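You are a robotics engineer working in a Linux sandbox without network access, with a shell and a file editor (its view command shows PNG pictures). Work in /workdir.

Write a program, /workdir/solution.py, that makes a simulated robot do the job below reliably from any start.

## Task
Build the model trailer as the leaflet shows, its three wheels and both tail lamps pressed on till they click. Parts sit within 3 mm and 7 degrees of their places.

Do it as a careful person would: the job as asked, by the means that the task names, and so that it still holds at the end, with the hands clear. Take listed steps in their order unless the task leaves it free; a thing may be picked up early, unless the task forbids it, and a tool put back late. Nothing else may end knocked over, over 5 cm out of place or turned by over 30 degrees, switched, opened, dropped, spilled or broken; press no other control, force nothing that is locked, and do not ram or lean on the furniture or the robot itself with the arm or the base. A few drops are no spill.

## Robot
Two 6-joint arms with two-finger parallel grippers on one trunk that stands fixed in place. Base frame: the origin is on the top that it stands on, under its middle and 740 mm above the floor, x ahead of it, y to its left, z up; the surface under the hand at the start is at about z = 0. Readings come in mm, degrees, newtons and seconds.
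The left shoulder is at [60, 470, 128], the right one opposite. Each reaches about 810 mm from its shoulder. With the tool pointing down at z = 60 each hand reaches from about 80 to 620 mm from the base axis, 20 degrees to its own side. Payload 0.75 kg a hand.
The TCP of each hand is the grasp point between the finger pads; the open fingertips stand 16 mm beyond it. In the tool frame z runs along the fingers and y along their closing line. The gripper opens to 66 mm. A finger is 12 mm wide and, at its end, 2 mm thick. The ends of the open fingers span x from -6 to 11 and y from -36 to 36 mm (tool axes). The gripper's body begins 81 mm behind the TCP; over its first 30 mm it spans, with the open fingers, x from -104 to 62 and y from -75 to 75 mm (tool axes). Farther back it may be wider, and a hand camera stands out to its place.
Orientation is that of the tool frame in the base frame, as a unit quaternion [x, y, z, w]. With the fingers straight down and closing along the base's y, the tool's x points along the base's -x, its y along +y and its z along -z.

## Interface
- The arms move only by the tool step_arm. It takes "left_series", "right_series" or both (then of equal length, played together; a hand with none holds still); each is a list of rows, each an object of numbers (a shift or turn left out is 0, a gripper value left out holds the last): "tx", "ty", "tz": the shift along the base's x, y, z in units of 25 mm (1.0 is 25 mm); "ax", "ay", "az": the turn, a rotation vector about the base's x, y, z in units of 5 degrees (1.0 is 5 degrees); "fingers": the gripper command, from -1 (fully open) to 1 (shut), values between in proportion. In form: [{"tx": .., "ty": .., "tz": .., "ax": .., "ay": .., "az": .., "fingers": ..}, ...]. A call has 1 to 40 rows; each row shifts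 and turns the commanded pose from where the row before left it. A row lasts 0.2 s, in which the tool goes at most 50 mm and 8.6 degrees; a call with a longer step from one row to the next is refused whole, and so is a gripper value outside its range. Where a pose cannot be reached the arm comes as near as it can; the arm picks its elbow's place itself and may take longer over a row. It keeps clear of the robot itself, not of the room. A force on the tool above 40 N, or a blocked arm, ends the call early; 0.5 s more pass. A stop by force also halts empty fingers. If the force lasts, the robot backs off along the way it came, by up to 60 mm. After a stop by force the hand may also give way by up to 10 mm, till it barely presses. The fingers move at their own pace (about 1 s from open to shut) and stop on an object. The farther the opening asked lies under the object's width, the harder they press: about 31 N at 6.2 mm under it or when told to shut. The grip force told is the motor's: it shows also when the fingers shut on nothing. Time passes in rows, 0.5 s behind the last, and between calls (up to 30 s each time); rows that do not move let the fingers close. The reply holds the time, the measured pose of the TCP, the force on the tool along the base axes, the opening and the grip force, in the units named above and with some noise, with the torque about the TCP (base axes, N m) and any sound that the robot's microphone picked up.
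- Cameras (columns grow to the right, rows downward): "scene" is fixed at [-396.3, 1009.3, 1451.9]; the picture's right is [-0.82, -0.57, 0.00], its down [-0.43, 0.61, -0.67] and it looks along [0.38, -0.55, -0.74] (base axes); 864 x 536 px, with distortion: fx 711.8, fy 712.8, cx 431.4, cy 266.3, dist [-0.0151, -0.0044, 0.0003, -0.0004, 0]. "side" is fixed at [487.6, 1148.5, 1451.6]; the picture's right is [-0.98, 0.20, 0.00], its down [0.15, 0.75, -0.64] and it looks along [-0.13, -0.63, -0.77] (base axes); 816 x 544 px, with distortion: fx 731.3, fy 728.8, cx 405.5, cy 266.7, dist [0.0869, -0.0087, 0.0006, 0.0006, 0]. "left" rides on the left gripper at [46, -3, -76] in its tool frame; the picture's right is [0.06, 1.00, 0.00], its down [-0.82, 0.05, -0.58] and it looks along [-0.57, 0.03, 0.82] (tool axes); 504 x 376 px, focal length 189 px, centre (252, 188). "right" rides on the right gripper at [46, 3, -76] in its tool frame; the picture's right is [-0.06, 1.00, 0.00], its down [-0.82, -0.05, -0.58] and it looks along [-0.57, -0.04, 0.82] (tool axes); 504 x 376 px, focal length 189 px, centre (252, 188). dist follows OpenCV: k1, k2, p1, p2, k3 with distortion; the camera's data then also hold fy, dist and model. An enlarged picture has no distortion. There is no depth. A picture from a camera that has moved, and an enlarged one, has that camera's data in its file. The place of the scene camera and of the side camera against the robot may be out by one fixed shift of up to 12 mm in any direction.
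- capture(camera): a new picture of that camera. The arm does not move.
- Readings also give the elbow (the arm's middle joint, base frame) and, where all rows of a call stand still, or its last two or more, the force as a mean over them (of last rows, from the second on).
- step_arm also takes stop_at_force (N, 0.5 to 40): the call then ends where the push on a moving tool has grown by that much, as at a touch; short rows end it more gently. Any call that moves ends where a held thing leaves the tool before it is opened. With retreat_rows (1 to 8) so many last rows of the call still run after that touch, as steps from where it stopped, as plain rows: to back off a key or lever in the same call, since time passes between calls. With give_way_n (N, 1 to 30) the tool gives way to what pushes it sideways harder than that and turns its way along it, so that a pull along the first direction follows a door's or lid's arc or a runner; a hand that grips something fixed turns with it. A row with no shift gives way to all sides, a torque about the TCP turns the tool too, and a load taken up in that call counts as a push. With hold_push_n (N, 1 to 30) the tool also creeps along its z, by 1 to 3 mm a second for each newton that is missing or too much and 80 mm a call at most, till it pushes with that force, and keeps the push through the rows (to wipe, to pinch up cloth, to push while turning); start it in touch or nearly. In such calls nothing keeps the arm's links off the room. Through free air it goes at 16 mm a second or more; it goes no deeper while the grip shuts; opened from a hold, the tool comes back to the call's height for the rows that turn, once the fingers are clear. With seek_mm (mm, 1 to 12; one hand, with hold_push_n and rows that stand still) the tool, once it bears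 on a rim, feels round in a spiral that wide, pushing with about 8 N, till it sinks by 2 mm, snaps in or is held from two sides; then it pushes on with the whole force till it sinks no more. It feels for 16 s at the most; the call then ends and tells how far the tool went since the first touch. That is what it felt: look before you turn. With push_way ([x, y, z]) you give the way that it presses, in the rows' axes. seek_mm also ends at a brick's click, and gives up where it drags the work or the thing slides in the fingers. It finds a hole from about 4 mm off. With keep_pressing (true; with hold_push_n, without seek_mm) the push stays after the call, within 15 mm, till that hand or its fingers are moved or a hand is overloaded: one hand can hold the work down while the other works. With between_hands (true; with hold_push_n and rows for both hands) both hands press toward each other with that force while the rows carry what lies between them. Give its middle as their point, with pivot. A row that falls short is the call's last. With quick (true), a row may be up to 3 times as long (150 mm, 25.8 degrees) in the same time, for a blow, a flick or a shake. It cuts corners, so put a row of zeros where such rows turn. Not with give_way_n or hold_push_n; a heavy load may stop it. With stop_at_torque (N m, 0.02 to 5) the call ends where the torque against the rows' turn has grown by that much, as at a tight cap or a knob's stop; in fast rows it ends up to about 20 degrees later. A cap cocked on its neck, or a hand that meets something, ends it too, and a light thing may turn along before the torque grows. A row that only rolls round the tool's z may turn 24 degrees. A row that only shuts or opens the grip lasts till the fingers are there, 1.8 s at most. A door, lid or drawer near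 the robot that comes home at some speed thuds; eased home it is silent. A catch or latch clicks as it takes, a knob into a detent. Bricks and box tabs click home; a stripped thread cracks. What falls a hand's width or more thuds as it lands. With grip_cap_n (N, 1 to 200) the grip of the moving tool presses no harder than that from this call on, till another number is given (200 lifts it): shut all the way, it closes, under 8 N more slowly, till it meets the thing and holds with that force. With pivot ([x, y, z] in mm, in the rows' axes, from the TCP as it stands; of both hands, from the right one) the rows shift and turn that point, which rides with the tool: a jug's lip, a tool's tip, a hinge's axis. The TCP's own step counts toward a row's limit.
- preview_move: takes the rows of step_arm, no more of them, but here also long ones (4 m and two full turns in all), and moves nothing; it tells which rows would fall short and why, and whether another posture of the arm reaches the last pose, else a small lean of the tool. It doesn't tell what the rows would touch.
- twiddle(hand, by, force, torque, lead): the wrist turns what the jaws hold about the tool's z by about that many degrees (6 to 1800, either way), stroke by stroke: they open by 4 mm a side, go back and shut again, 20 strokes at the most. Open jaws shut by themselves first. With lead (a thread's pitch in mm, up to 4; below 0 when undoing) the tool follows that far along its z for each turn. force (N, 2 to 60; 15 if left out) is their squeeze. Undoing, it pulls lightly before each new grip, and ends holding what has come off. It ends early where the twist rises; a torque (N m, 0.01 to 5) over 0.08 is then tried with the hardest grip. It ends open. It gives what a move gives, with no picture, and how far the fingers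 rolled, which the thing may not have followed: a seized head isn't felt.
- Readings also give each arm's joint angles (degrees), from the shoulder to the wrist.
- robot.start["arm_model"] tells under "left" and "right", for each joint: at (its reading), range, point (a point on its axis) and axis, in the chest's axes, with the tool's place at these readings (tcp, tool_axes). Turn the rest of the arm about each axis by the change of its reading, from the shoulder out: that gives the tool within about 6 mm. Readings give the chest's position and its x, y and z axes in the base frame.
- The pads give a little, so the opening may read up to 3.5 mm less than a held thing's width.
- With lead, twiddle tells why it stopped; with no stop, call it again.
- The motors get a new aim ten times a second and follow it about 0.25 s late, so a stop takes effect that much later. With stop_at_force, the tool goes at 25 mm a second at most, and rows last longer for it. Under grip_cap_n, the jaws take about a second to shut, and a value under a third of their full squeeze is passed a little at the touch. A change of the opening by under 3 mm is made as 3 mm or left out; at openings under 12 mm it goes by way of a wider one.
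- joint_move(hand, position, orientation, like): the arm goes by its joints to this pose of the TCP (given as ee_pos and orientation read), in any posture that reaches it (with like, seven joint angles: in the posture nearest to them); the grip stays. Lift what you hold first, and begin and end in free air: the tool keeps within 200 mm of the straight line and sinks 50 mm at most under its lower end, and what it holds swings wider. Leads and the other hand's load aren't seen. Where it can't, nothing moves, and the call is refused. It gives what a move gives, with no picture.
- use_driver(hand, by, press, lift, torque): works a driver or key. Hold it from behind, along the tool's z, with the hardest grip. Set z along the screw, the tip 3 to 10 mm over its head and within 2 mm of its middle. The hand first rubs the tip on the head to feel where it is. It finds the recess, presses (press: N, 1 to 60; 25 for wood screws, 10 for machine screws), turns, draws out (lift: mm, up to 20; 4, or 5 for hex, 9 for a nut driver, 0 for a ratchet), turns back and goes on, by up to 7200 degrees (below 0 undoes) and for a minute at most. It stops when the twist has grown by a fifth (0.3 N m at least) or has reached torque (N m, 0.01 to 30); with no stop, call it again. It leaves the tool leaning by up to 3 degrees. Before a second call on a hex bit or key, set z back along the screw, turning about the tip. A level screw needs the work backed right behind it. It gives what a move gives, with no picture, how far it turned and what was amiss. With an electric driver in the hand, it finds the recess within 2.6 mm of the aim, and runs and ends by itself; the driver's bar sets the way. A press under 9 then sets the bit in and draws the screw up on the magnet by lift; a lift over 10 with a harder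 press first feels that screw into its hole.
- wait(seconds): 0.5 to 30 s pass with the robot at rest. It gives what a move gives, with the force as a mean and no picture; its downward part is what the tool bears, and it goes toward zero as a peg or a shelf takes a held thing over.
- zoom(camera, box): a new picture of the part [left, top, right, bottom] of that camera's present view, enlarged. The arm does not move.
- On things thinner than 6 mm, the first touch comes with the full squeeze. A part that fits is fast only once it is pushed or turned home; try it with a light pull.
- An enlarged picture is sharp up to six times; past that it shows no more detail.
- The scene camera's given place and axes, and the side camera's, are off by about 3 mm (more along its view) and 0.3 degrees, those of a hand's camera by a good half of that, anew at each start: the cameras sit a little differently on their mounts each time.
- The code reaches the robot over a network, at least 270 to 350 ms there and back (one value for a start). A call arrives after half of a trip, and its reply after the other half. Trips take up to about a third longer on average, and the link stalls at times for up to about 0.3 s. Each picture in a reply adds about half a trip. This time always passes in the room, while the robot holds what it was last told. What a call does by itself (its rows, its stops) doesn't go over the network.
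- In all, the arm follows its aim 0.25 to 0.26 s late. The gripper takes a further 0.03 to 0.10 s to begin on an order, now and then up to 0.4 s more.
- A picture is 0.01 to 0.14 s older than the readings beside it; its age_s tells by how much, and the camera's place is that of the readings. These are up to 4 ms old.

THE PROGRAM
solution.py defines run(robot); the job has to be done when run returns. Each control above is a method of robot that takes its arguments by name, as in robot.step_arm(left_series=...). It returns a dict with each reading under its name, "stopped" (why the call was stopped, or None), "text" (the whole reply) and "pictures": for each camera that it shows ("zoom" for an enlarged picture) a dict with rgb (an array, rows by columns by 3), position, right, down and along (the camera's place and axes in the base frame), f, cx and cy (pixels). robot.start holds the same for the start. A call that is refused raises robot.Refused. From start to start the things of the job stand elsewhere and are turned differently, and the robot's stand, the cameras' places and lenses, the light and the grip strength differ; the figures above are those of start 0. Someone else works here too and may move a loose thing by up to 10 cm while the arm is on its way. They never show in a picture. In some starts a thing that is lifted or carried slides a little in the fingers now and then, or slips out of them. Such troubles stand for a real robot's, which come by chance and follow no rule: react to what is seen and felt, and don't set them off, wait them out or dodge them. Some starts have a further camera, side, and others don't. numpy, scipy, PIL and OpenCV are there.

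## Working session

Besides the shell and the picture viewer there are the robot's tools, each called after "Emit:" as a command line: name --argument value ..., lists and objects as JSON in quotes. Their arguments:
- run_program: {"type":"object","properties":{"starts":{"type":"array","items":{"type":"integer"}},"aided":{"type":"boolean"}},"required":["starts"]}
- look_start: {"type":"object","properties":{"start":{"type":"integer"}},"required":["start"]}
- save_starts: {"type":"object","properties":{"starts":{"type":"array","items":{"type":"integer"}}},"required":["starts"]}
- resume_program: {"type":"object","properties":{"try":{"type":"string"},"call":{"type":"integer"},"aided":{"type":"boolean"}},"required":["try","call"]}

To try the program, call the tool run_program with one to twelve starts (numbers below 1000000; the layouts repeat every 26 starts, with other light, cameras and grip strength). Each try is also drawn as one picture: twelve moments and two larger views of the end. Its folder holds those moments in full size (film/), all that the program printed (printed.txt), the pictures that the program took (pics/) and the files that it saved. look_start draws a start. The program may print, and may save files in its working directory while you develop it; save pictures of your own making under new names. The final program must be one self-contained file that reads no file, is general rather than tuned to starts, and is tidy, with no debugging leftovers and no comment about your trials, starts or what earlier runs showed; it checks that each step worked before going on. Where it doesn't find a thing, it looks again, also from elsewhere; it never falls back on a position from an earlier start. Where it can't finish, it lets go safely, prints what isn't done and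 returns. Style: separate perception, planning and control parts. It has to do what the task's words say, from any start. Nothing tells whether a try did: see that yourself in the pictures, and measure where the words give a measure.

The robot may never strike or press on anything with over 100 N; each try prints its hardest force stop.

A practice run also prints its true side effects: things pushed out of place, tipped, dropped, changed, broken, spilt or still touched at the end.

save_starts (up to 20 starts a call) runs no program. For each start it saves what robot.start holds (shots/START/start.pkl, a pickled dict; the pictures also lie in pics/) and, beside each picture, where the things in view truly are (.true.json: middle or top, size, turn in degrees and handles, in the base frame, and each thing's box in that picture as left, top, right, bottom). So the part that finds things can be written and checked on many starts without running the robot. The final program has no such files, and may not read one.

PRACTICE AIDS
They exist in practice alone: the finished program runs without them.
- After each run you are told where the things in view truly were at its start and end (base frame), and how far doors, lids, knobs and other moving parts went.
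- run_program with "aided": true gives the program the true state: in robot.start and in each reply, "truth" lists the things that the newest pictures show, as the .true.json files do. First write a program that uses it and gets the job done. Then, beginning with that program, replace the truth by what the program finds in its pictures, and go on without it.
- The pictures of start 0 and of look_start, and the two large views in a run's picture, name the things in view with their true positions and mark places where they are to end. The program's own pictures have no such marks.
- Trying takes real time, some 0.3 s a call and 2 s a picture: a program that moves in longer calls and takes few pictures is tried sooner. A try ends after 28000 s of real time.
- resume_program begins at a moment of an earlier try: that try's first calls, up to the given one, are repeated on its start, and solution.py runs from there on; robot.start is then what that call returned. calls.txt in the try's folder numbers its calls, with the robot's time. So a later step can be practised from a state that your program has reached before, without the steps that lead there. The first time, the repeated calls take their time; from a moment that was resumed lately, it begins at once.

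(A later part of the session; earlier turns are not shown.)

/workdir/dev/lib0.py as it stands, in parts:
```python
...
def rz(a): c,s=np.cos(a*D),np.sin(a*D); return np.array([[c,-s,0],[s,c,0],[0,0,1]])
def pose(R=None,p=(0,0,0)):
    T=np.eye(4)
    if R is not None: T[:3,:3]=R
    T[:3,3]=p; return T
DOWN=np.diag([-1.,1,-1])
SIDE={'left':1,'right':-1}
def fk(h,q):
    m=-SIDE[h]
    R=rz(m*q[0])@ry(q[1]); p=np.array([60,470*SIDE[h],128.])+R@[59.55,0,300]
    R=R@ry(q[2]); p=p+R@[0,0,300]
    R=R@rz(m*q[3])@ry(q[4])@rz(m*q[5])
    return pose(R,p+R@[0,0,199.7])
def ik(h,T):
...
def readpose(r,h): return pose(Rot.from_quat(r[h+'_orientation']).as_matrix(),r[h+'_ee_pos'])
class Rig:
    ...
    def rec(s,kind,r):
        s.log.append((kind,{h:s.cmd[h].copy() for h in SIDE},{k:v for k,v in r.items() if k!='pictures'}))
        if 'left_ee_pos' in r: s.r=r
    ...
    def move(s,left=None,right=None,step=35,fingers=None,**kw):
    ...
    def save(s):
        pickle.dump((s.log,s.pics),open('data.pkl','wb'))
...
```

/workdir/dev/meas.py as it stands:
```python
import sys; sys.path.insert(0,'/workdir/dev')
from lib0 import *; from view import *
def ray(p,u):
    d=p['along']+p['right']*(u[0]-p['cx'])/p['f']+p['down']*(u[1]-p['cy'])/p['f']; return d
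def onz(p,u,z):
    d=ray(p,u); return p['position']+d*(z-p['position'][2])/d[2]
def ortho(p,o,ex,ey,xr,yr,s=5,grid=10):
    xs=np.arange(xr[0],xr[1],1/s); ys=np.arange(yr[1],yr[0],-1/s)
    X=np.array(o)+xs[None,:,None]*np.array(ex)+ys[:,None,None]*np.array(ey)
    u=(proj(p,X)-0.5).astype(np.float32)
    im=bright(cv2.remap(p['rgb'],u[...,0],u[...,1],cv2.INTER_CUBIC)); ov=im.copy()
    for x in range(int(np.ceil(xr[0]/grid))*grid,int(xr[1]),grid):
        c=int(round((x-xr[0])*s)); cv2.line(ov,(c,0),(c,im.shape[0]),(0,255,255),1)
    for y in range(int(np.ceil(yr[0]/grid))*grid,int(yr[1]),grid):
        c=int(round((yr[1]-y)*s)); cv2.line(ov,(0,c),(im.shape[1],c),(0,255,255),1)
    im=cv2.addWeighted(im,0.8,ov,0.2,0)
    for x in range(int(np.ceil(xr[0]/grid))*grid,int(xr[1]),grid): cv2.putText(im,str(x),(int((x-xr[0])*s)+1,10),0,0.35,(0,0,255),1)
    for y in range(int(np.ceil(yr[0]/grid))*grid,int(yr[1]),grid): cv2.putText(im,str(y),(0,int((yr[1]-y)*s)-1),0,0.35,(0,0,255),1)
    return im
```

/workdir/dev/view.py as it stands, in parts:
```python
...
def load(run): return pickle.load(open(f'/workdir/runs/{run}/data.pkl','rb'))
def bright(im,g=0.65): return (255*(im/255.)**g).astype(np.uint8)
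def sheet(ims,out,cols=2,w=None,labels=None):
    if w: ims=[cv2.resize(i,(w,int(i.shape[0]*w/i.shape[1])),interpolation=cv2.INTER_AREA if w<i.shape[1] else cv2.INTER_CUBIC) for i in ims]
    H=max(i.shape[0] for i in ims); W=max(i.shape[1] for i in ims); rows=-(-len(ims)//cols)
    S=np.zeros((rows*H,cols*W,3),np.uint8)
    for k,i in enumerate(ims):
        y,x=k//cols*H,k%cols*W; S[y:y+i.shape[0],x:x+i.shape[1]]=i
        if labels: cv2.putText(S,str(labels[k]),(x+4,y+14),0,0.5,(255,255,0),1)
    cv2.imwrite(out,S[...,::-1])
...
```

```bash
cd /workdir && python3 - <<'E'
import sys; sys.path.insert(0,'/workdir/dev')
from meas import *
np.set_printoptions(precision=2,suppress=True,linewidth=200)
L,P=load('005_start3')
ims=[]
for n,ax,xr,yr,s in [('f_open',1,(-170,30),(-80,80),4),('f_side',0,(-170,30),(-110,70),3.5),('f_shut',1,(-70,30),(-28,28),8),('f_side6',0,(-70,30),(-28,28),8)]:
    p=P[n];T=readpose(p['read'],'left')
    ims.append(ortho(p,T[:3,3],T[:3,2],T[:3,ax],xr,yr,s=s))
ims+= [bright(P['lshut']['rgb']),bright(P['lshutz']['rgb'],0.45)]
sheet(ims,'/tmp/v.png',2)
i=[k for k,l in enumerate(L) if l[0]=='mark']
q0=ik('left',L[i[0]-1][1]['left']); print(q0)
for l in L[i[0]-1:i[0]+26]+L[i[1]:i[1]+22]:
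    if l[0]=='mark': print(); continue
    qc=ik('left',l[1]['left']); q=ik('left',readpose(l[2],'left'))
    print(l[0],qc-q0,q-qc,l[2]['left_contact_force'])
E
```

```text
[63.95 29.89 57.96 -0.   92.15  0.79]
move [0. 0. 0. 0. 0. 0.] [-0.32 -1.09  1.45 -0.05 -0.87 -0.6 ] [1.1, -1.7, 3.9]

move [ 0.25 -0.25  0.25  0.25  0.25  0.25] [-0.07 -0.87  1.59 -0.28 -1.23 -0.35] [1.9, -2.2, 3.7]
move [ 0.5 -0.5  0.5  0.5  0.5  0.5] [-0.13 -0.56  1.48 -0.35 -0.97 -0.31] [3.1, -4.2, 1.8]
move [ 0.75 -0.75  0.75  0.75  0.75  0.75] [-0.14 -0.35  1.75 -0.38 -1.16 -0.31] [4.0, -8.4, 4.0]
move [ 1. -1.  1.  1.  1.  1.] [-0.35 -0.11  1.6  -0.09 -1.3  -0.51] [6.0, -9.1, 2.8]
move [ 1.25 -1.25  1.25  1.25  1.25  1.25] [-0.02  0.15  1.39 -0.37 -1.04 -0.18] [4.5, -7.8, 1.0]
move [ 1.5 -1.5  1.5  1.5  1.5  1.5] [-0.31  0.46  1.17 -0.04 -0.93 -0.36] [6.1, -11.8, 1.4]
move [ 1.75 -1.75  1.75  1.75  1.75  1.75] [-0.11  0.49  1.35 -0.27 -0.99 -0.16] [6.8, -13.5, 2.3]
move [ 2. -2.  2.  2.  2.  2.] [-0.16  0.38  1.58 -0.42 -1.01 -0.2 ] [5.7, -11.6, 1.7]
move [ 2.25 -2.25  2.25  2.25  2.25  2.25] [-0.26  0.26  1.75 -0.34 -1.26 -0.29] [7.1, -13.2, 1.9]
move [ 2.5 -2.5  2.5  2.5  2.5  2.5] [-0.03  0.52  1.47 -0.49 -1.   -0.05] [5.3, -8.9, 1.0]
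move [ 2.75 -2.75  2.75  2.75  2.75  2.75] [-0.13  0.37  1.57 -0.38 -1.31 -0.14] [6.8, -12.5, 1.8]
move [ 3. -3.  3.  3.  3.  3.] [-0.12  0.61  1.35 -0.15 -0.93 -0.09] [4.3, -9.5, 1.0]
move [ 2.75 -2.75  2.75  2.75  2.75  2.75] [ 0.13  0.3   1.65  0.1  -0.68  0.26] [0.0, 1.5, -3.2]
move [ 2.5 -2.5  2.5  2.5  2.5  2.5] [ 0.39  0.08  1.82 -0.2  -0.54  0.39] [-2.6, 6.1, -3.8]
move [ 2.25 -2.25  2.25  2.25  2.25  2.25] [ 0.36 -0.15  1.86  0.05 -0.68  0.35] [-3.8, 7.0, -3.1]
move [ 2. -2.  2.  2.  2.  2.] [ 0.26 -0.42  1.93  0.27 -0.62  0.25] [-5.4, 8.3, -3.8]
move [ 1.75 -1.75  1.75  1.75  1.75  1.75] [ 0.37 -0.67  2.1  -0.   -1.05  0.34] [-2.6, 5.7, -1.9]
move [ 1.5 -1.5  1.5  1.5  1.5  1.5] [ 0.33 -0.84  2.05  0.17 -0.66  0.3 ] [-6.6, 11.3, -4.4]
move [ 1.25 -1.25  1.25  1.25  1.25  1.25] [ 0.26 -0.71  1.88  0.22 -0.64  0.28] [-6.1, 11.1, -3.4]
move [ 1. -1.  1.  1.  1.  1.] [ 0.23 -0.68  1.82  0.27 -0.65  0.24] [-5.2, 10.1, -2.5]
move [ 0.75 -0.75  0.75  0.75  0.75  0.75] [ 0.28 -0.77  1.94  0.2  -0.9   0.28] [-3.5, 6.6, -1.3]
move [ 0.5 -0.5  0.5  0.5  0.5  0.5] [ 0.31 -0.83  1.94  0.03 -0.59  0.14] [-6.0, 12.6, -3.9]
move [ 0.25 -0.25  0.25  0.25  0.25  0.25] [ 0.19 -0.89  2.01  0.05 -0.48  0.01] [-6.7, 11.0, -3.5]
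move [0. 0. 0. 0. 0. 0.] [ 0.26 -0.66  1.74  0.18 -0.37  0.08] [-6.4, 12.4, -3.5]
move [-0.25  0.25 -0.25 -0.25 -0.25 -0.25] [ 0.25 -0.63  1.61  0.14 -0.26  0.06] [-6.7, 11.2, -3.9]

move [ 0.68 -1.15 -2.3  -2.42  1.57  2.06] [-0.29  0.56  2.16  0.22 -1.04 -0.21] [0.2, -1.0, -4.6]
wait [ 0.68 -1.15 -2.3  -2.42  1.57  2.06] [-0.29  0.49  2.11  0.16 -1.01 -0.22] [2.2, -1.9, -4.5]
move [ 0.53  1.15  0.22  2.18  1.58 -2.49] [-0.1  -0.93  1.19 -0.38 -0.94  0.47] [1.0, -0.9, 3.0]
move [ 1.79 -2.33  1.15 -1.62  1.82  0.21] [-0.16  0.85  0.86  0.4  -0.86 -0.31] [6.4, -12.9, 3.0]
move [-1.   -0.39 -2.36 -1.88  0.85  0.74] [ 0.06 -1.06  2.82  0.   -1.13 -0.2 ] [-4.6, 11.2, -4.3]
wait [-1.   -0.39 -2.36 -1.88  0.85  0.74] [ 0.02 -1.06  2.77  0.04 -1.23 -0.23] [-5.1, 9.3, -2.6]
move [ 0.58 -0.58  2.49  2.4   0.93  0.75] [-0.17 -0.72  1.12 -0.12 -0.75 -0.23] [1.1, -2.2, 2.5]
move [ 0.94 -0.56 -1.82  1.11  0.13 -0.95] [-0.04 -0.8   2.49  0.03 -0.84  0.53] [-5.4, 10.8, -4.3]
move [-0.07  1.95  2.17 -0.71  0.36 -0.89] [ 0.58 -0.98  1.59  0.27 -1.28  0.39] [-0.2, -0.8, 2.9]
wait [-0.07  1.95  2.17 -0.71  0.36 -0.89] [ 0.57 -0.69  1.47  0.14 -0.82  0.48] [-1.8, 3.7, 0.5]
move [ 0.47 -0.81 -0.54  1.95 -1.36  0.62] [-0.05  0.82  1.8  -0.32 -0.55 -0.2 ] [0.4, -1.1, -4.4]
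move [-2.08  1.66  1.44 -1.3   1.88 -2.21] [ 0.17 -1.03  1.44  0.1  -1.1   0.19] [-0.6, -0.6, 2.0]
move [-0.82 -1.75 -0.25  1.48 -1.35 -2.24] [-0.12  0.96  1.55 -0.14 -0.5   0.05] [-1.0, -0.5, -3.6]
wait [-0.82 -1.75 -0.25  1.48 -1.35 -2.24] [-0.08  0.84  1.5  -0.16 -0.58  0.1 ] [0.6, 0.5, -3.9]
move [-0.48 -1.51 -2.05  0.4  -1.01  0.86] [-0.27  0.59  1.9  -0.01 -0.75 -0.45] [-0.2, 2.6, -4.3]
move [-1.5   2.21 -0.67 -1.97  0.65  2.14] [ 0.14 -0.91  1.35  0.07 -1.13 -0.52] [-0.4, -1.9, 3.1]
move [-0.3   2.27 -0.   -0.37  0.6   2.48] [-0.17 -0.66  1.   -0.32 -0.71 -0.47] [-1.1, 3.3, 1.9]
wait [-0.3   2.27 -0.   -0.37  0.6   2.48] [-0.13 -0.5   1.1  -0.13 -0.68 -0.42] [-1.8, 5.1, -0.4]
move [ 2.24 -0.2   1.29 -0.01  0.15  1.43] [-0.02  0.45  1.11 -0.34 -0.47  0.45] [5.9, -14.0, 2.8]
move [-0.43  1.17  1.06  2.16 -1.93  1.15] [ 0.01 -0.96  2.07 -0.42 -1.04  0.23] [2.7, -5.3, 2.8]
move [ 2.14  2.34 -2.43  1.82  2.41  2.29] [-0.1  -1.07  2.58 -0.07 -1.28 -0.21] [-5.2, 13.2, -3.0]
```

View /tmp/v.png

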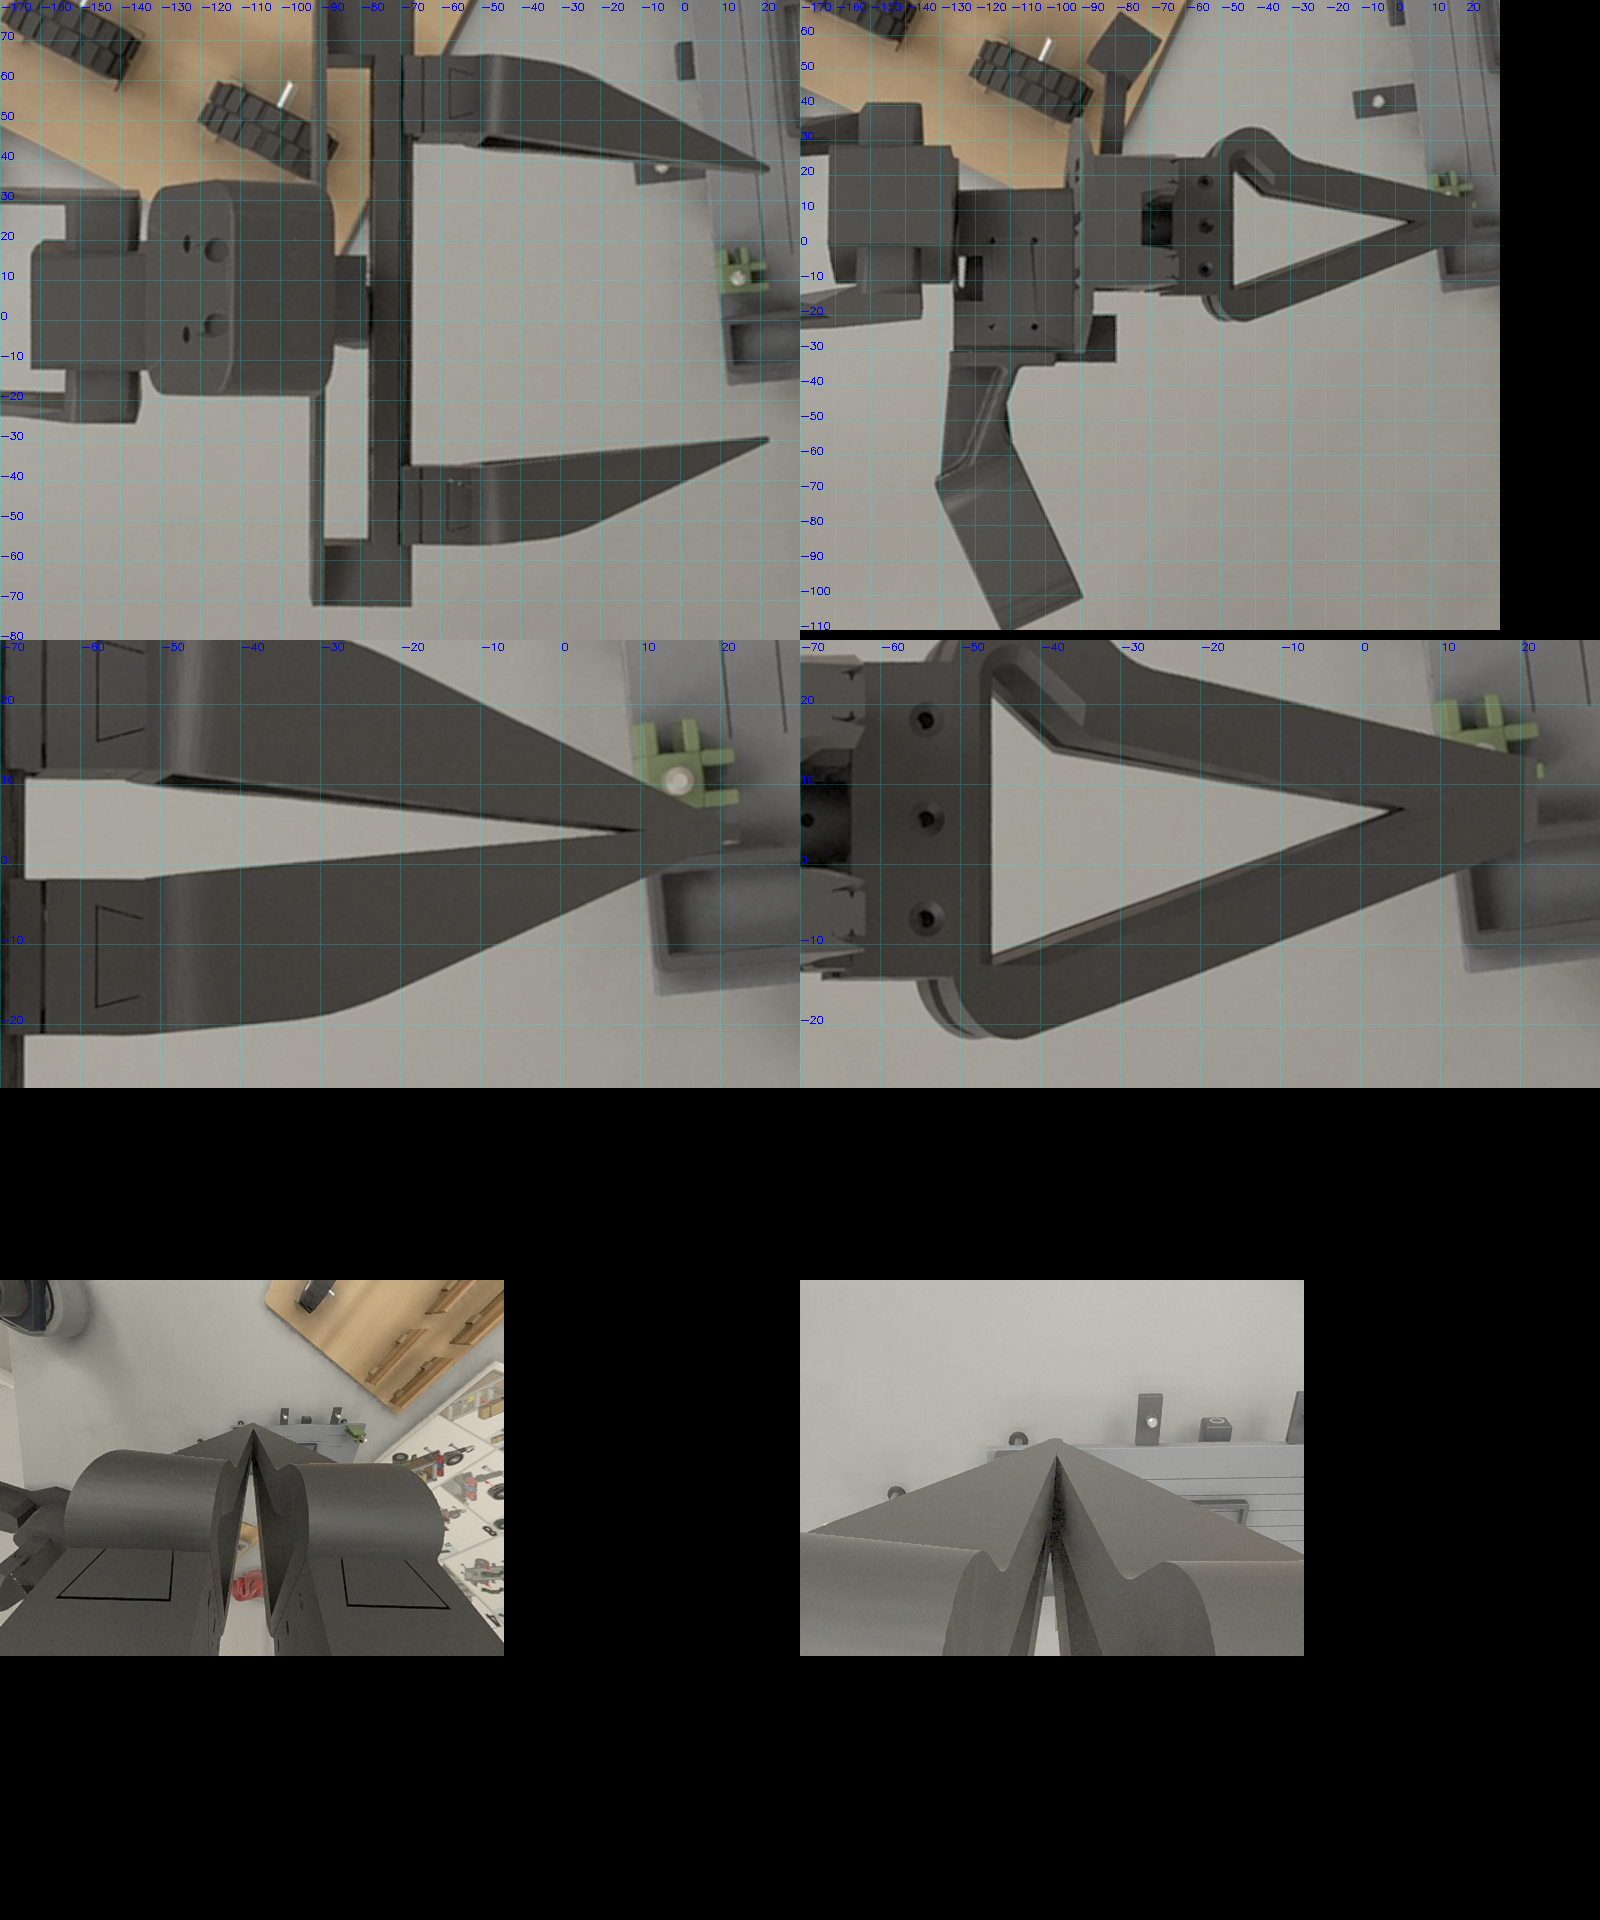

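```bash
cd /workdir && cat >> dev/lib0.py <<'E'
def jac(h,q):
    T=fk(h,q); J=np.zeros((6,6))
    for j in range(6):
        d=np.array(q,float); d[j]+=0.01; U=fk(h,d)
        J[:3,j]=(U[:3,3]-T[:3,3])*100; J[3:,j]=Rot.from_matrix(U[:3,:3]@T[:3,:3].T).as_rotvec(degrees=True)*100
    return J
def tau(r,h):
    q=ik(h,readpose(r,h)); J=jac(h,q)
    return J[:3].T@np.array(r.get(h+'_mean force',r[h+'_contact_force']))/D/1000+J[3:].T@np.array(r[h+'_wrist_torque'])
def path(g,h,Ts,**kw):
    rows=[];A=g.cmd[h]
    for T in Ts: rows+=[{k:float(v) for k,v in g.rows(A,T,1)[0].items()}]; A=T
    r=g.robot.step_arm(**{h+'_series':rows},**kw); g.cmd[h]=A.copy(); g.rec('path',r); return r
E
cat > solution.py <<'E'
import sys; sys.path.insert(0,'/workdir/dev')
from lib0 import *
def run(robot):
    g=Rig(robot); h='left'
    mark=lambda s:g.log.append(('mark',s,None))
    g.rec('start',robot.start)
    q0=ik(h,pose(rz(-64)@DOWN,[280,20,170])); g.move(left=fk(h,q0)); mark('wait')
    for i in range(8): g.rec('wait',robot.wait(seconds=0.5))
    mark('dither')
    A=np.array([.5,1.2,1.0,.5,.5,.6]); rng=np.random.default_rng(0)
    for i in range(8):
        q=q0+rng.uniform(-1,1,6)
        path(g,h,[fk(h,q+A*k) for k in (1,-.85,.7,-.55,.4,-.25,0)])
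    mark('wait')
    for i in range(8): g.rec('wait',robot.wait(seconds=0.5))
    mark('zero rows')
    for i in range(6): path(g,h,[fk(h,q)])
    mark('tiny rows')
    for i in range(6): path(g,h,[fk(h,q+0.02*i)])
    mark('pulse')
    for i in range(12):
        q=q+0.3*(1 if i<6 else -1)
        path(g,h,[fk(h,q+np.array([.22,.7,.5,.25,.3,.3])*(1 if i<6 else -1))]*2+[fk(h,q)])
    g.save()
E
cat > dev/jl.py <<'E'
import sys; sys.path.insert(0,'/workdir/dev')
from meas import *
np.set_printoptions(precision=2,suppress=True,linewidth=200,floatmode='fixed',sign=' ')
L,P=load(sys.argv[1]); h=sys.argv[2]
for l in L:
    if l[0]=='mark': print(l[1]); continue
    qc=ik(h,l[1][h]); T=readpose(l[2],h); q=ik(h,T)
    print(q-qc,T[:3,3]-l[1][h][:3,3],tau(l[2],h)[[0,1,2,4]])
E
```

```text
(no output)
```

Emit:
run_program --starts '[3]' --aided true

```text
start 3: the program ran to its end; ended at 77 s after 49 calls; force stops 0; side effects: none; picture: runs/006_start3/film.png
truly, at the start (base frame, mm): trailer chassis middle [347.0, -32.0, 46.0], turned 33.0 degrees; trailer mudguard middle [350.0, 322.0, 15.0], turned -90.0 degrees; long side board middle [420.0, 300.0, 22.0], turned -90.0 degrees; short end board middle [420.0, 174.0, 22.0], turned -90.0 degrees; jerry can middle [266.0, -283.0, 26.0], turned -91.0 degrees; trailer mudguard middle [205.0, 283.0, 13.0], turned -156.0 degrees; long side board middle [480.0, 300.0, 22.0], turned -90.0 degrees; short end board middle [480.0, 174.0, 22.0], turned -90.0 degrees; jerry can middle [199.0, -277.0, 7.0], turned 100.0 degrees; model gas bottle middle [195.0, -307.0, 19.0], turned 84.0 degrees; model tool chest middle [330.0, -314.0, 18.0], turned -91.0 degrees; roof rack middle [439.0, -386.0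, 21.0], turned -91.0 degrees; roof tent case middle [329.0, -434.0, 16.0], turned -91.0 degrees; trailer wheel middle [286.0, 343.0, 32.0], turned -90.0 degrees; trailer wheel middle [286.0, 258.0, 32.0], turned -90.0 degrees; trailer wheel middle [286.0, 173.0, 32.0], turned -90.0 degrees
truly, at the end (base frame, mm): trailer chassis middle [312.0, 10.0, 46.0], turned 31.0 degrees; trailer mudguard middle [350.0, 322.0, 15.0], turned -90.0 degrees; long side board middle [420.0, 300.0, 22.0], turned -90.0 degrees; short end board middle [420.0, 174.0, 22.0], turned -90.0 degrees; jerry can middle [266.0, -283.0, 26.0], turned -91.0 degrees; trailer mudguard middle [205.0, 283.0, 13.0], turned -156.0 degrees; long side board middle [480.0, 300.0, 22.0], turned -90.0 degrees; short end board middle [480.0, 174.0, 22.0], turned -90.0 degrees; jerry can middle [199.0, -277.0, 7.0], turned 100.0 degrees; model gas bottle middle [195.0, -307.0, 19.0], turned 84.0 degrees; model tool chest middle [330.0, -314.0, 18.0], turned -91.0 degrees; roof rack middle [439.0, -386.0, 21.0], turned -91.0 degrees; roof tent case middle [329.0, -434.0, 16.0], turned -91.0 degrees; trailer wheel middle [286.0, 343.0, 32.0], turned -90.0 degrees; trailer wheel middle [286.0, 258.0, 32.0], turned -90.0 degrees; trailer wheel middle [286.0, 173.0, 32.0], turned -90.0 degrees
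```

```bash
cd /workdir && python3 dev/jl.py 006_start3 left
```

```text
[ 0.00  0.00  0.00  0.00  0.00  0.00] [ 0.00  0.00  0.00] [-0.32 -0.35  0.01  0.20]
[ 0.01 -0.34  1.24 -0.01 -0.49  0.41] [-1.20  2.40 -3.50] [-0.13  1.10  3.62  2.72]
wait
[ 0.01 -0.26  1.07 -0.01 -0.39  0.41] [-1.10  2.10 -3.30] [-0.18  1.18  3.34  2.51]
[ 0.01 -0.36  1.23  0.02 -0.61  0.41] [-1.10  1.90 -3.30] [-0.13  1.00  3.05  2.33]
[ 0.01 -0.30  1.11  0.02 -0.56  0.25] [-1.00  1.70 -3.20] [-0.11  0.94  2.78  2.13]
[ 0.00 -0.27  1.06  0.02 -0.53  0.25] [-0.90  1.60 -3.20] [-0.11  0.80  2.57  1.98]
[ 0.01 -0.22  0.96  0.02 -0.48  0.26] [-0.90  1.40 -3.10] [-0.08  0.63  2.20  1.73]
[ 0.02 -0.20  0.92  0.02 -0.47  0.26] [-0.90  1.30 -3.10] [ 0.04  0.53  2.05  1.65]
[ 0.02 -0.17  0.88  0.02 -0.45  0.27] [-0.90  1.20 -3.10] [-0.05  0.65  2.02  1.58]
[ 0.03 -0.19  0.94  0.02 -0.50  0.28] [-1.00  1.20 -3.30] [-0.02  0.49  1.85  1.50]
dither
[-0.08  0.28  1.57 -0.05 -1.00 -0.26] [  0.15   1.65 -10.66] [ 0.11  0.07 -1.50 -1.36]
[ 0.01 -0.30  1.35  0.07 -0.92 -0.02] [-0.95  1.28 -4.39] [ 0.03  0.28  0.33  0.21]
[-0.02 -0.04  1.54 -0.07 -1.17 -0.09] [-0.07  1.14 -7.74] [-0.24  0.39 -0.71 -0.92]
[-0.19 -0.36  1.70 -0.06 -1.02 -0.25] [ 0.64  2.85 -5.72] [ 0.20  0.38 -0.33 -0.57]
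[ 0.05 -0.11  1.14 -0.01 -0.87  0.15] [-0.80  0.65 -5.00] [-0.26 -0.26 -1.12 -0.92]
[-0.15 -0.13  0.74  0.06 -0.42 -0.06] [ 0.58  1.42 -2.69] [-0.32  0.03  0.46  0.49]
[ 0.08 -0.22  1.38 -0.07 -1.12 -0.18] [-0.83  0.73 -5.32] [ 0.37 -1.25 -2.46 -1.50]
[-0.10 -0.49  2.04 -0.09 -1.30 -0.25] [-0.10  2.83 -6.42] [ 0.09 -0.32 -0.48 -0.22]
wait
[-0.09 -0.50  2.06 -0.09 -1.31 -0.24] [-0.20  2.83 -6.42] [-0.17 -0.08 -0.44 -0.29]
[-0.08 -0.48  2.02 -0.09 -1.29 -0.24] [-0.20  2.73 -6.42] [-0.10  0.12 -0.26 -0.21]
[-0.08 -0.48  2.00 -0.09 -1.27 -0.24] [-0.20  2.73 -6.32] [-0.11 -0.08 -0.35 -0.20]
[-0.07 -0.49  2.02 -0.09 -1.28 -0.23] [-0.30  2.73 -6.32] [-0.19  0.15 -0.23 -0.24]
[-0.07 -0.49  2.00 -0.09 -1.26 -0.23] [-0.30  2.73 -6.22] [-0.03  0.01 -0.24 -0.17]
[-0.07 -0.47  1.96 -0.09 -1.25 -0.22] [-0.30  2.63 -6.22] [-0.07 -0.12 -0.39 -0.24]
[-0.05 -0.48  1.98 -0.09 -1.25 -0.21] [-0.40  2.63 -6.22] [-0.08 -0.01 -0.29 -0.22]
[-0.05 -0.48  1.96 -0.09 -1.23 -0.21] [-0.40  2.63 -6.12] [-0.06 -0.03 -0.26 -0.17]
zero rows
[-0.05 -0.48  1.96 -0.09 -1.23 -0.21] [-0.40  2.63 -6.12] [-0.04  0.13 -0.25 -0.28]
[-0.05 -0.46  1.92 -0.09 -1.22 -0.21] [-0.40  2.53 -6.12] [-0.18  0.05 -0.21 -0.16]
[-0.04 -0.47  1.92 -0.09 -1.21 -0.20] [-0.50  2.53 -6.02] [-0.14 -0.03 -0.30 -0.24]
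[-0.04 -0.47  1.92 -0.09 -1.21 -0.20] [-0.50  2.53 -6.02] [-0.09 -0.12 -0.32 -0.18]
[-0.04 -0.47  1.92 -0.09 -1.21 -0.20] [-0.50  2.53 -6.02] [ 0.05  0.07 -0.23 -0.21]
[-0.04 -0.47  1.92 -0.09 -1.21 -0.20] [-0.50  2.53 -6.02] [-0.17  0.03 -0.21 -0.19]
tiny rows
[-0.04 -0.47  1.92 -0.09 -1.21 -0.20] [-0.50  2.53 -6.02] [-0.14  0.07 -0.09 -0.09]
[-0.07 -0.51  2.01 -0.07 -1.46 -0.23] [-0.03  2.13 -6.04] [-0.03 -1.04 -2.75 -1.88]
[-0.10 -0.53  2.05 -0.04 -1.04 -0.25] [-0.65  3.63 -6.15] [-0.04  0.73  2.11  1.47]
[-0.11 -0.52  1.97 -0.06 -1.03 -0.27] [-0.38  3.53 -5.77] [ 0.36  0.71  1.94  1.32]
[-0.11 -0.59  2.00 -0.14 -1.14 -0.27] [-0.01  3.43 -5.29] [ 0.07  1.51  3.50  2.31]
[-0.12 -0.57  1.88 -0.16 -1.11 -0.28] [ 0.26  3.23 -4.91] [ 0.22  1.08  3.23  2.31]
pulse
[ 0.24 -0.12  1.58 -0.04 -0.71  0.09] [-3.00  1.79 -7.21] [ 0.02  1.34  2.60  1.73]
[ 0.11 -0.27  2.12  0.03 -1.01  0.05] [-2.60  3.09 -8.65] [ 0.45  0.66  0.96  0.56]
[ 0.13 -0.09  1.55 -0.21 -0.61  0.02] [-1.78  2.82 -7.24] [ 0.40  1.35  2.79  1.72]
[ 0.17  0.04  1.41 -0.03 -0.58 -0.04] [-2.46  2.09 -7.58] [ 0.06  1.72  2.32  1.11]
[ 0.16 -0.21  1.54 -0.15 -0.52  0.05] [-2.33  3.09 -6.06] [ 0.07  1.73  3.19  1.85]
[ 0.02  0.01  1.26 -0.11 -0.48  0.00] [-1.00  2.73 -6.50] [ 0.04  1.72  2.85  1.55]
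[ 0.16  0.14  1.28 -0.18 -0.87  0.04] [-1.33  1.09 -7.86] [-0.04  0.42  0.12 -0.21]
[ 0.13  0.49  0.54 -0.24 -0.70  0.02] [ 0.04 -0.81 -7.08] [ 0.03 -0.46 -1.96 -1.63]
[-0.04  0.13  1.06 -0.14 -1.08 -0.09] [ 0.82  0.22 -6.74] [-0.64 -0.61 -2.42 -1.96]
[ 0.07 -0.13  1.36 -0.09 -1.00 -0.08] [-0.80  0.99 -5.95] [ 0.09 -0.13 -0.58 -0.56]
[ 0.01  0.05  1.01 -0.19 -0.76 -0.14] [ 0.20  0.89 -5.71] [ 0.04 -0.37 -1.68 -1.42]
[-0.05  0.16  0.90 -0.16 -0.49 -0.10] [ 0.40  1.43 -6.12] [ 0.25  0.89  1.02  0.38]
```

```bash
cd /workdir && cat > solution.py <<'E'
import sys; sys.path.insert(0,'/workdir/dev')
from lib0 import *
def run(robot):
    np.set_printoptions(precision=2,suppress=True,linewidth=200)
    g=Rig(robot); h='left'
    q0=ik(h,pose(rz(-64)@DOWN,[280,20,190])); g.move(left=fk(h,q0))
    A=np.array([.8,2,2,1,1,1])*np.array([1,1,1,1,1,1])
    def test(name,f,n=10):
        P=[];Q=[];t=g.r['time']
        for i in range(n):
            r=f(); P.append(r[h+'_ee_pos']); Q.append((Rot.from_quat(r[h+'_orientation'])*Rot.from_matrix(fk(h,q0)[:3,:3]).inv()).as_rotvec(degrees=True))
        P=np.array(P)-fk(h,q0)[:3,3]; P=P@rz(-64)
        open('out.txt','a').write(f"{name} mean {P.mean(0)} sd {P.std(0)} rot {np.mean(Q,0)} {np.std(Q,0)} dt {(g.r['time']-t)/n:.1f}\n {P.T}\n")
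    F=lambda ks,**kw:(lambda:path(g,h,[fk(h,q0-A*k) for k in ks],**kw))
    test('plain',F([1,1,1,.5,0]))
    test('zeros',F([1,1,1,.5,0,0,0,0,0]))
    test('slow',F([1,1,1,.5,.3,.2,.1,.06,.03,.02,.01,0]))
    test('stopforce',F([1,1,1,.5,0],stop_at_force=40))
    test('giveway',F([1,1,1,.5,0],give_way_n=30))
    def jm():
        for q in (q0-A,q0):
            T=fk(h,q); r=robot.joint_move(hand=h,position=T[:3,3].tolist(),orientation=Rot.from_matrix(T[:3,:3]).as_quat().tolist()); g.rec('jm',r)
        return r
    test('jm',jm,8); print(g.r['text'][:300])
    g.save()
E
```

```text
(no output)
```

Emit:
run_program --starts '[4]' --aided true

```text
start 4: the program ran to its end; ended at 156 s after 67 calls; force stops 0; side effects: none; picture: runs/007_start4/film.png
truly, at the start (base frame, mm): trailer chassis middle [339.0, 1.0, 46.0], turned -91.0 degrees; trailer mudguard middle [300.0, 372.0, 15.0], turned -90.0 degrees; long side board middle [370.0, 350.0, 22.0], turned -90.0 degrees; short end board middle [370.0, 224.0, 22.0], turned -90.0 degrees; jerry can middle [220.0, -230.0, 26.0], turned -90.0 degrees; trailer mudguard middle [153.0, 237.0, 13.0], turned -33.0 degrees; long side board middle [430.0, 350.0, 22.0], turned -90.0 degrees; short end board middle [430.0, 224.0, 22.0], turned -90.0 degrees; jerry can middle [167.0, -208.0, 20.0], turned 121.0 degrees; model gas bottle middle [220.0, -332.0, 25.0], turned -90.0 degrees; model tool chest middle [285.0, -260.0, 18.0], turned -90.0 degrees; roof rack middle [395.0, -330.0, 21.0], turned -90.0 degrees; roof tent case middle [285.0, -380.0, 16.0], turned -90.0 degrees; trailer wheel middle [235.0, 393.0, 32.0], turned -90.0 degrees; trailer wheel middle [235.0, 308.0, 32.0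], turned -90.0 degrees; trailer wheel middle [235.0, 223.0, 32.0], turned -90.0 degrees
truly, at the end (base frame, mm): trailer chassis middle [339.0, 1.0, 46.0], turned -91.0 degrees; trailer mudguard middle [300.0, 372.0, 15.0], turned -90.0 degrees; long side board middle [370.0, 350.0, 22.0], turned -90.0 degrees; short end board middle [370.0, 224.0, 22.0], turned -90.0 degrees; jerry can middle [220.0, -230.0, 26.0], turned -90.0 degrees; trailer mudguard middle [153.0, 237.0, 13.0], turned -33.0 degrees; long side board middle [430.0, 350.0, 22.0], turned -90.0 degrees; short end board middle [430.0, 224.0, 22.0], turned -90.0 degrees; jerry can middle [167.0, -208.0, 20.0], turned 121.0 degrees; model gas bottle middle [220.0, -332.0, 25.0], turned -90.0 degrees; model tool chest middle [285.0, -260.0, 18.0], turned -90.0 degrees; roof rack middle [395.0, -330.0, 21.0], turned -90.0 degrees; roof tent case middle [285.0, -380.0, 16.0], turned -90.0 degrees; trailer wheel middle [235.0, 393.0, 32.0], turned -90.0 degrees; trailer wheel middle [235.0, 308.0, 32.0], turned -90.0 degrees; trailer wheel middle [235.0, 223.0, 32.0], turned -90.0 degrees
time: 155.8
left_ee_pos: [283.3, 21.2, 186.4]
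left_orientation: [0.53, 0.848, 0.002, -0.003]
left_contact_force: [1.1, -0.7, 3.6]
left_wrist_torque: [0.04, -0.06, -0.06]
left_finger_gap: 66.0
left_gripper_force: 0.1
left_joint angles: [63.5, 30.7, 0.0, 53.5, 0.0, 96.2, -0.6]
left_elbow: [151.0, 287.
```

```bash
cd /workdir && cat runs/007*/out.txt
```

```text
plain mean [-0.29  3.15  1.74] sd [0.31 0.38 0.41] rot [-0.46 -0.4   0.01] [0.06 0.11 0.05] dt 1.9
 [[ 0.02  0.37 -0.71 -0.39 -0.08 -0.52 -0.52 -0.21 -0.56 -0.25]
 [ 2.77  3.04  3.79  3.53  3.71  3.04  3.04  3.22  2.72  2.68]
 [ 2.1   1.9   1.6   1.9   2.    0.7   1.8   1.8   2.2   1.4 ]]
zeros mean [-0.61  2.74 -0.61] sd [0.55 0.31 0.83] rot [-0.22 -0.28 -0.  ] [0.14 0.09 0.06] dt 2.7
 [[-1.05 -1.01 -1.32 -0.61 -0.92 -0.25 -0.11  0.46 -0.12 -1.19]
 [ 2.63  2.94  2.31  3.08  2.45  2.9   2.28  3.    3.17  2.58]
 [-0.6   0.   -1.    0.4  -2.3   0.1   0.2  -0.2  -1.2  -1.5 ]]
slow mean [-0.69  3.13 -2.12] sd [0.5  0.44 1.25] rot [-0.5  -0.31  0.12] [0.27 0.17 0.09] dt 3.3
 [[-0.34 -0.16 -0.56 -1.96 -0.75 -1.02 -0.39 -0.88 -0.57 -0.25]
 [ 2.72  3.08  2.28  3.96  3.26  3.17  2.86  3.21  3.62  3.13]
 [-0.5  -1.3  -1.8  -4.9  -3.8  -2.1  -1.1  -2.4  -1.5  -1.8 ]]
stopforce mean [ 0.39  3.96 -1.41] sd [0.21 0.51 0.43] rot [-0.75 -0.53 -0.02] [0.14 0.14 0.1 ] dt 3.7
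 [[ 0.45  0.27  0.11  0.37  0.72  0.36 -0.04  0.59  0.49  0.54]
 [ 4.12  3.98  2.73  3.27  4.21  4.39  4.02  4.17  4.43  4.3 ]
 [-1.6  -0.6  -1.6  -1.1  -1.4  -1.2  -2.   -0.9  -1.8  -1.9 ]]
giveway mean [ 0.16  4.21 -1.96] sd [0.41 0.21 0.47] rot [-0.76 -0.52  0.08] [0.1  0.09 0.1 ] dt 1.9
 [[ 0.85  0.5   0.54  0.41 -0.04 -0.44 -0.45 -0.08  0.36  0.  ]
 [ 4.26  4.21  4.52  3.81  4.47  4.11  4.33  3.93  4.16  4.34]
 [-1.   -1.4  -2.1  -1.6  -2.2  -2.1  -2.3  -1.9  -2.7  -2.3 ]]
jm mean [ 0.36  3.51 -3.94] sd [0.2  0.19 0.22] rot [0.39 0.13 0.15] [0.08 0.12 0.11] dt 2.2
 [[ 0.01  0.64  0.14  0.46  0.55  0.28  0.46  0.37]
 [ 3.67  3.14  3.71  3.45  3.4   3.76  3.45  3.49]
 [-4.3  -4.   -3.9  -4.1  -3.7  -4.1  -3.8  -3.6 ]]
```

```bash
cd /workdir && python3 - <<'E'
import sys; sys.path.insert(0,'/workdir/dev')
from meas import *
np.set_printoptions(precision=2,suppress=True,linewidth=200)
ims=[]
for i in range(20):
    s=pickle.load(open(f'shots/{i}/start.pkl','rb'))
    o=[i]
    for h in SIDE:
        p=s['pictures'][h];T=readpose(s,h)
        o+=[p['f'],p.get('dist'),T[:3,:3].T@(p['position']-T[:3,3]),T[:3,:3].T@p['along']]
        if i<10: ims.append(p['rgb'])
    if i<8: print(*o, s['pictures']['scene']['dist'])
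sheet(ims,'/tmp/v.png',5,w=380)
E
```

```text
0 188.7 None [ 44.52  -2.81 -76.23] [-0.57  0.04  0.82] 188.7 None [ 46.26   3.22 -76.39] [-0.57 -0.03  0.82] [-0.02 -0.    0.   -0.    0.  ]
1 188.7 None [ 47.6   -4.52 -76.17] [-0.57  0.03  0.82] 188.7 None [ 46.12   1.88 -76.19] [-0.57 -0.03  0.82] [-0.02 -0.    0.   -0.    0.  ]
2 188.7 None [ 47.13  -3.91 -75.87] [-0.58  0.03  0.82] 188.7 None [ 46.28   2.55 -75.98] [-0.58 -0.03  0.82] [-0.02 -0.    0.   -0.    0.  ]
3 188.7 None [ 46.58  -1.32 -76.3 ] [-0.57  0.03  0.82] 188.7 None [ 46.79   3.06 -76.19] [-0.57 -0.03  0.82] [-0.02 -0.    0.   -0.    0.  ]
4 188.7 None [ 47.44  -3.45 -76.37] [-0.57  0.04  0.82] 188.7 None [ 46.57   2.29 -75.88] [-0.57 -0.03  0.82] [-0.02 -0.    0.   -0.    0.  ]
5 188.7 None [ 45.02  -2.01 -76.22] [-0.57  0.03  0.82] 188.7 None [ 46.62   3.34 -76.  ] [-0.57 -0.03  0.82] [-0.02 -0.    0.   -0.    0.  ]
6 188.7 None [ 44.87  -2.98 -76.4 ] [-0.57  0.03  0.82] 188.7 None [ 45.75   3.36 -75.9 ] [-0.57 -0.04  0.82] [-0.02 -0.    0.   -0.    0.  ]
7 188.7 None [ 45.78  -1.15 -76.09] [-0.57  0.03  0.82] 188.7 None [ 47.11   3.14 -75.88] [-0.57 -0.03  0.82] [-0.02 -0.    0.   -0.    0.  ]
```

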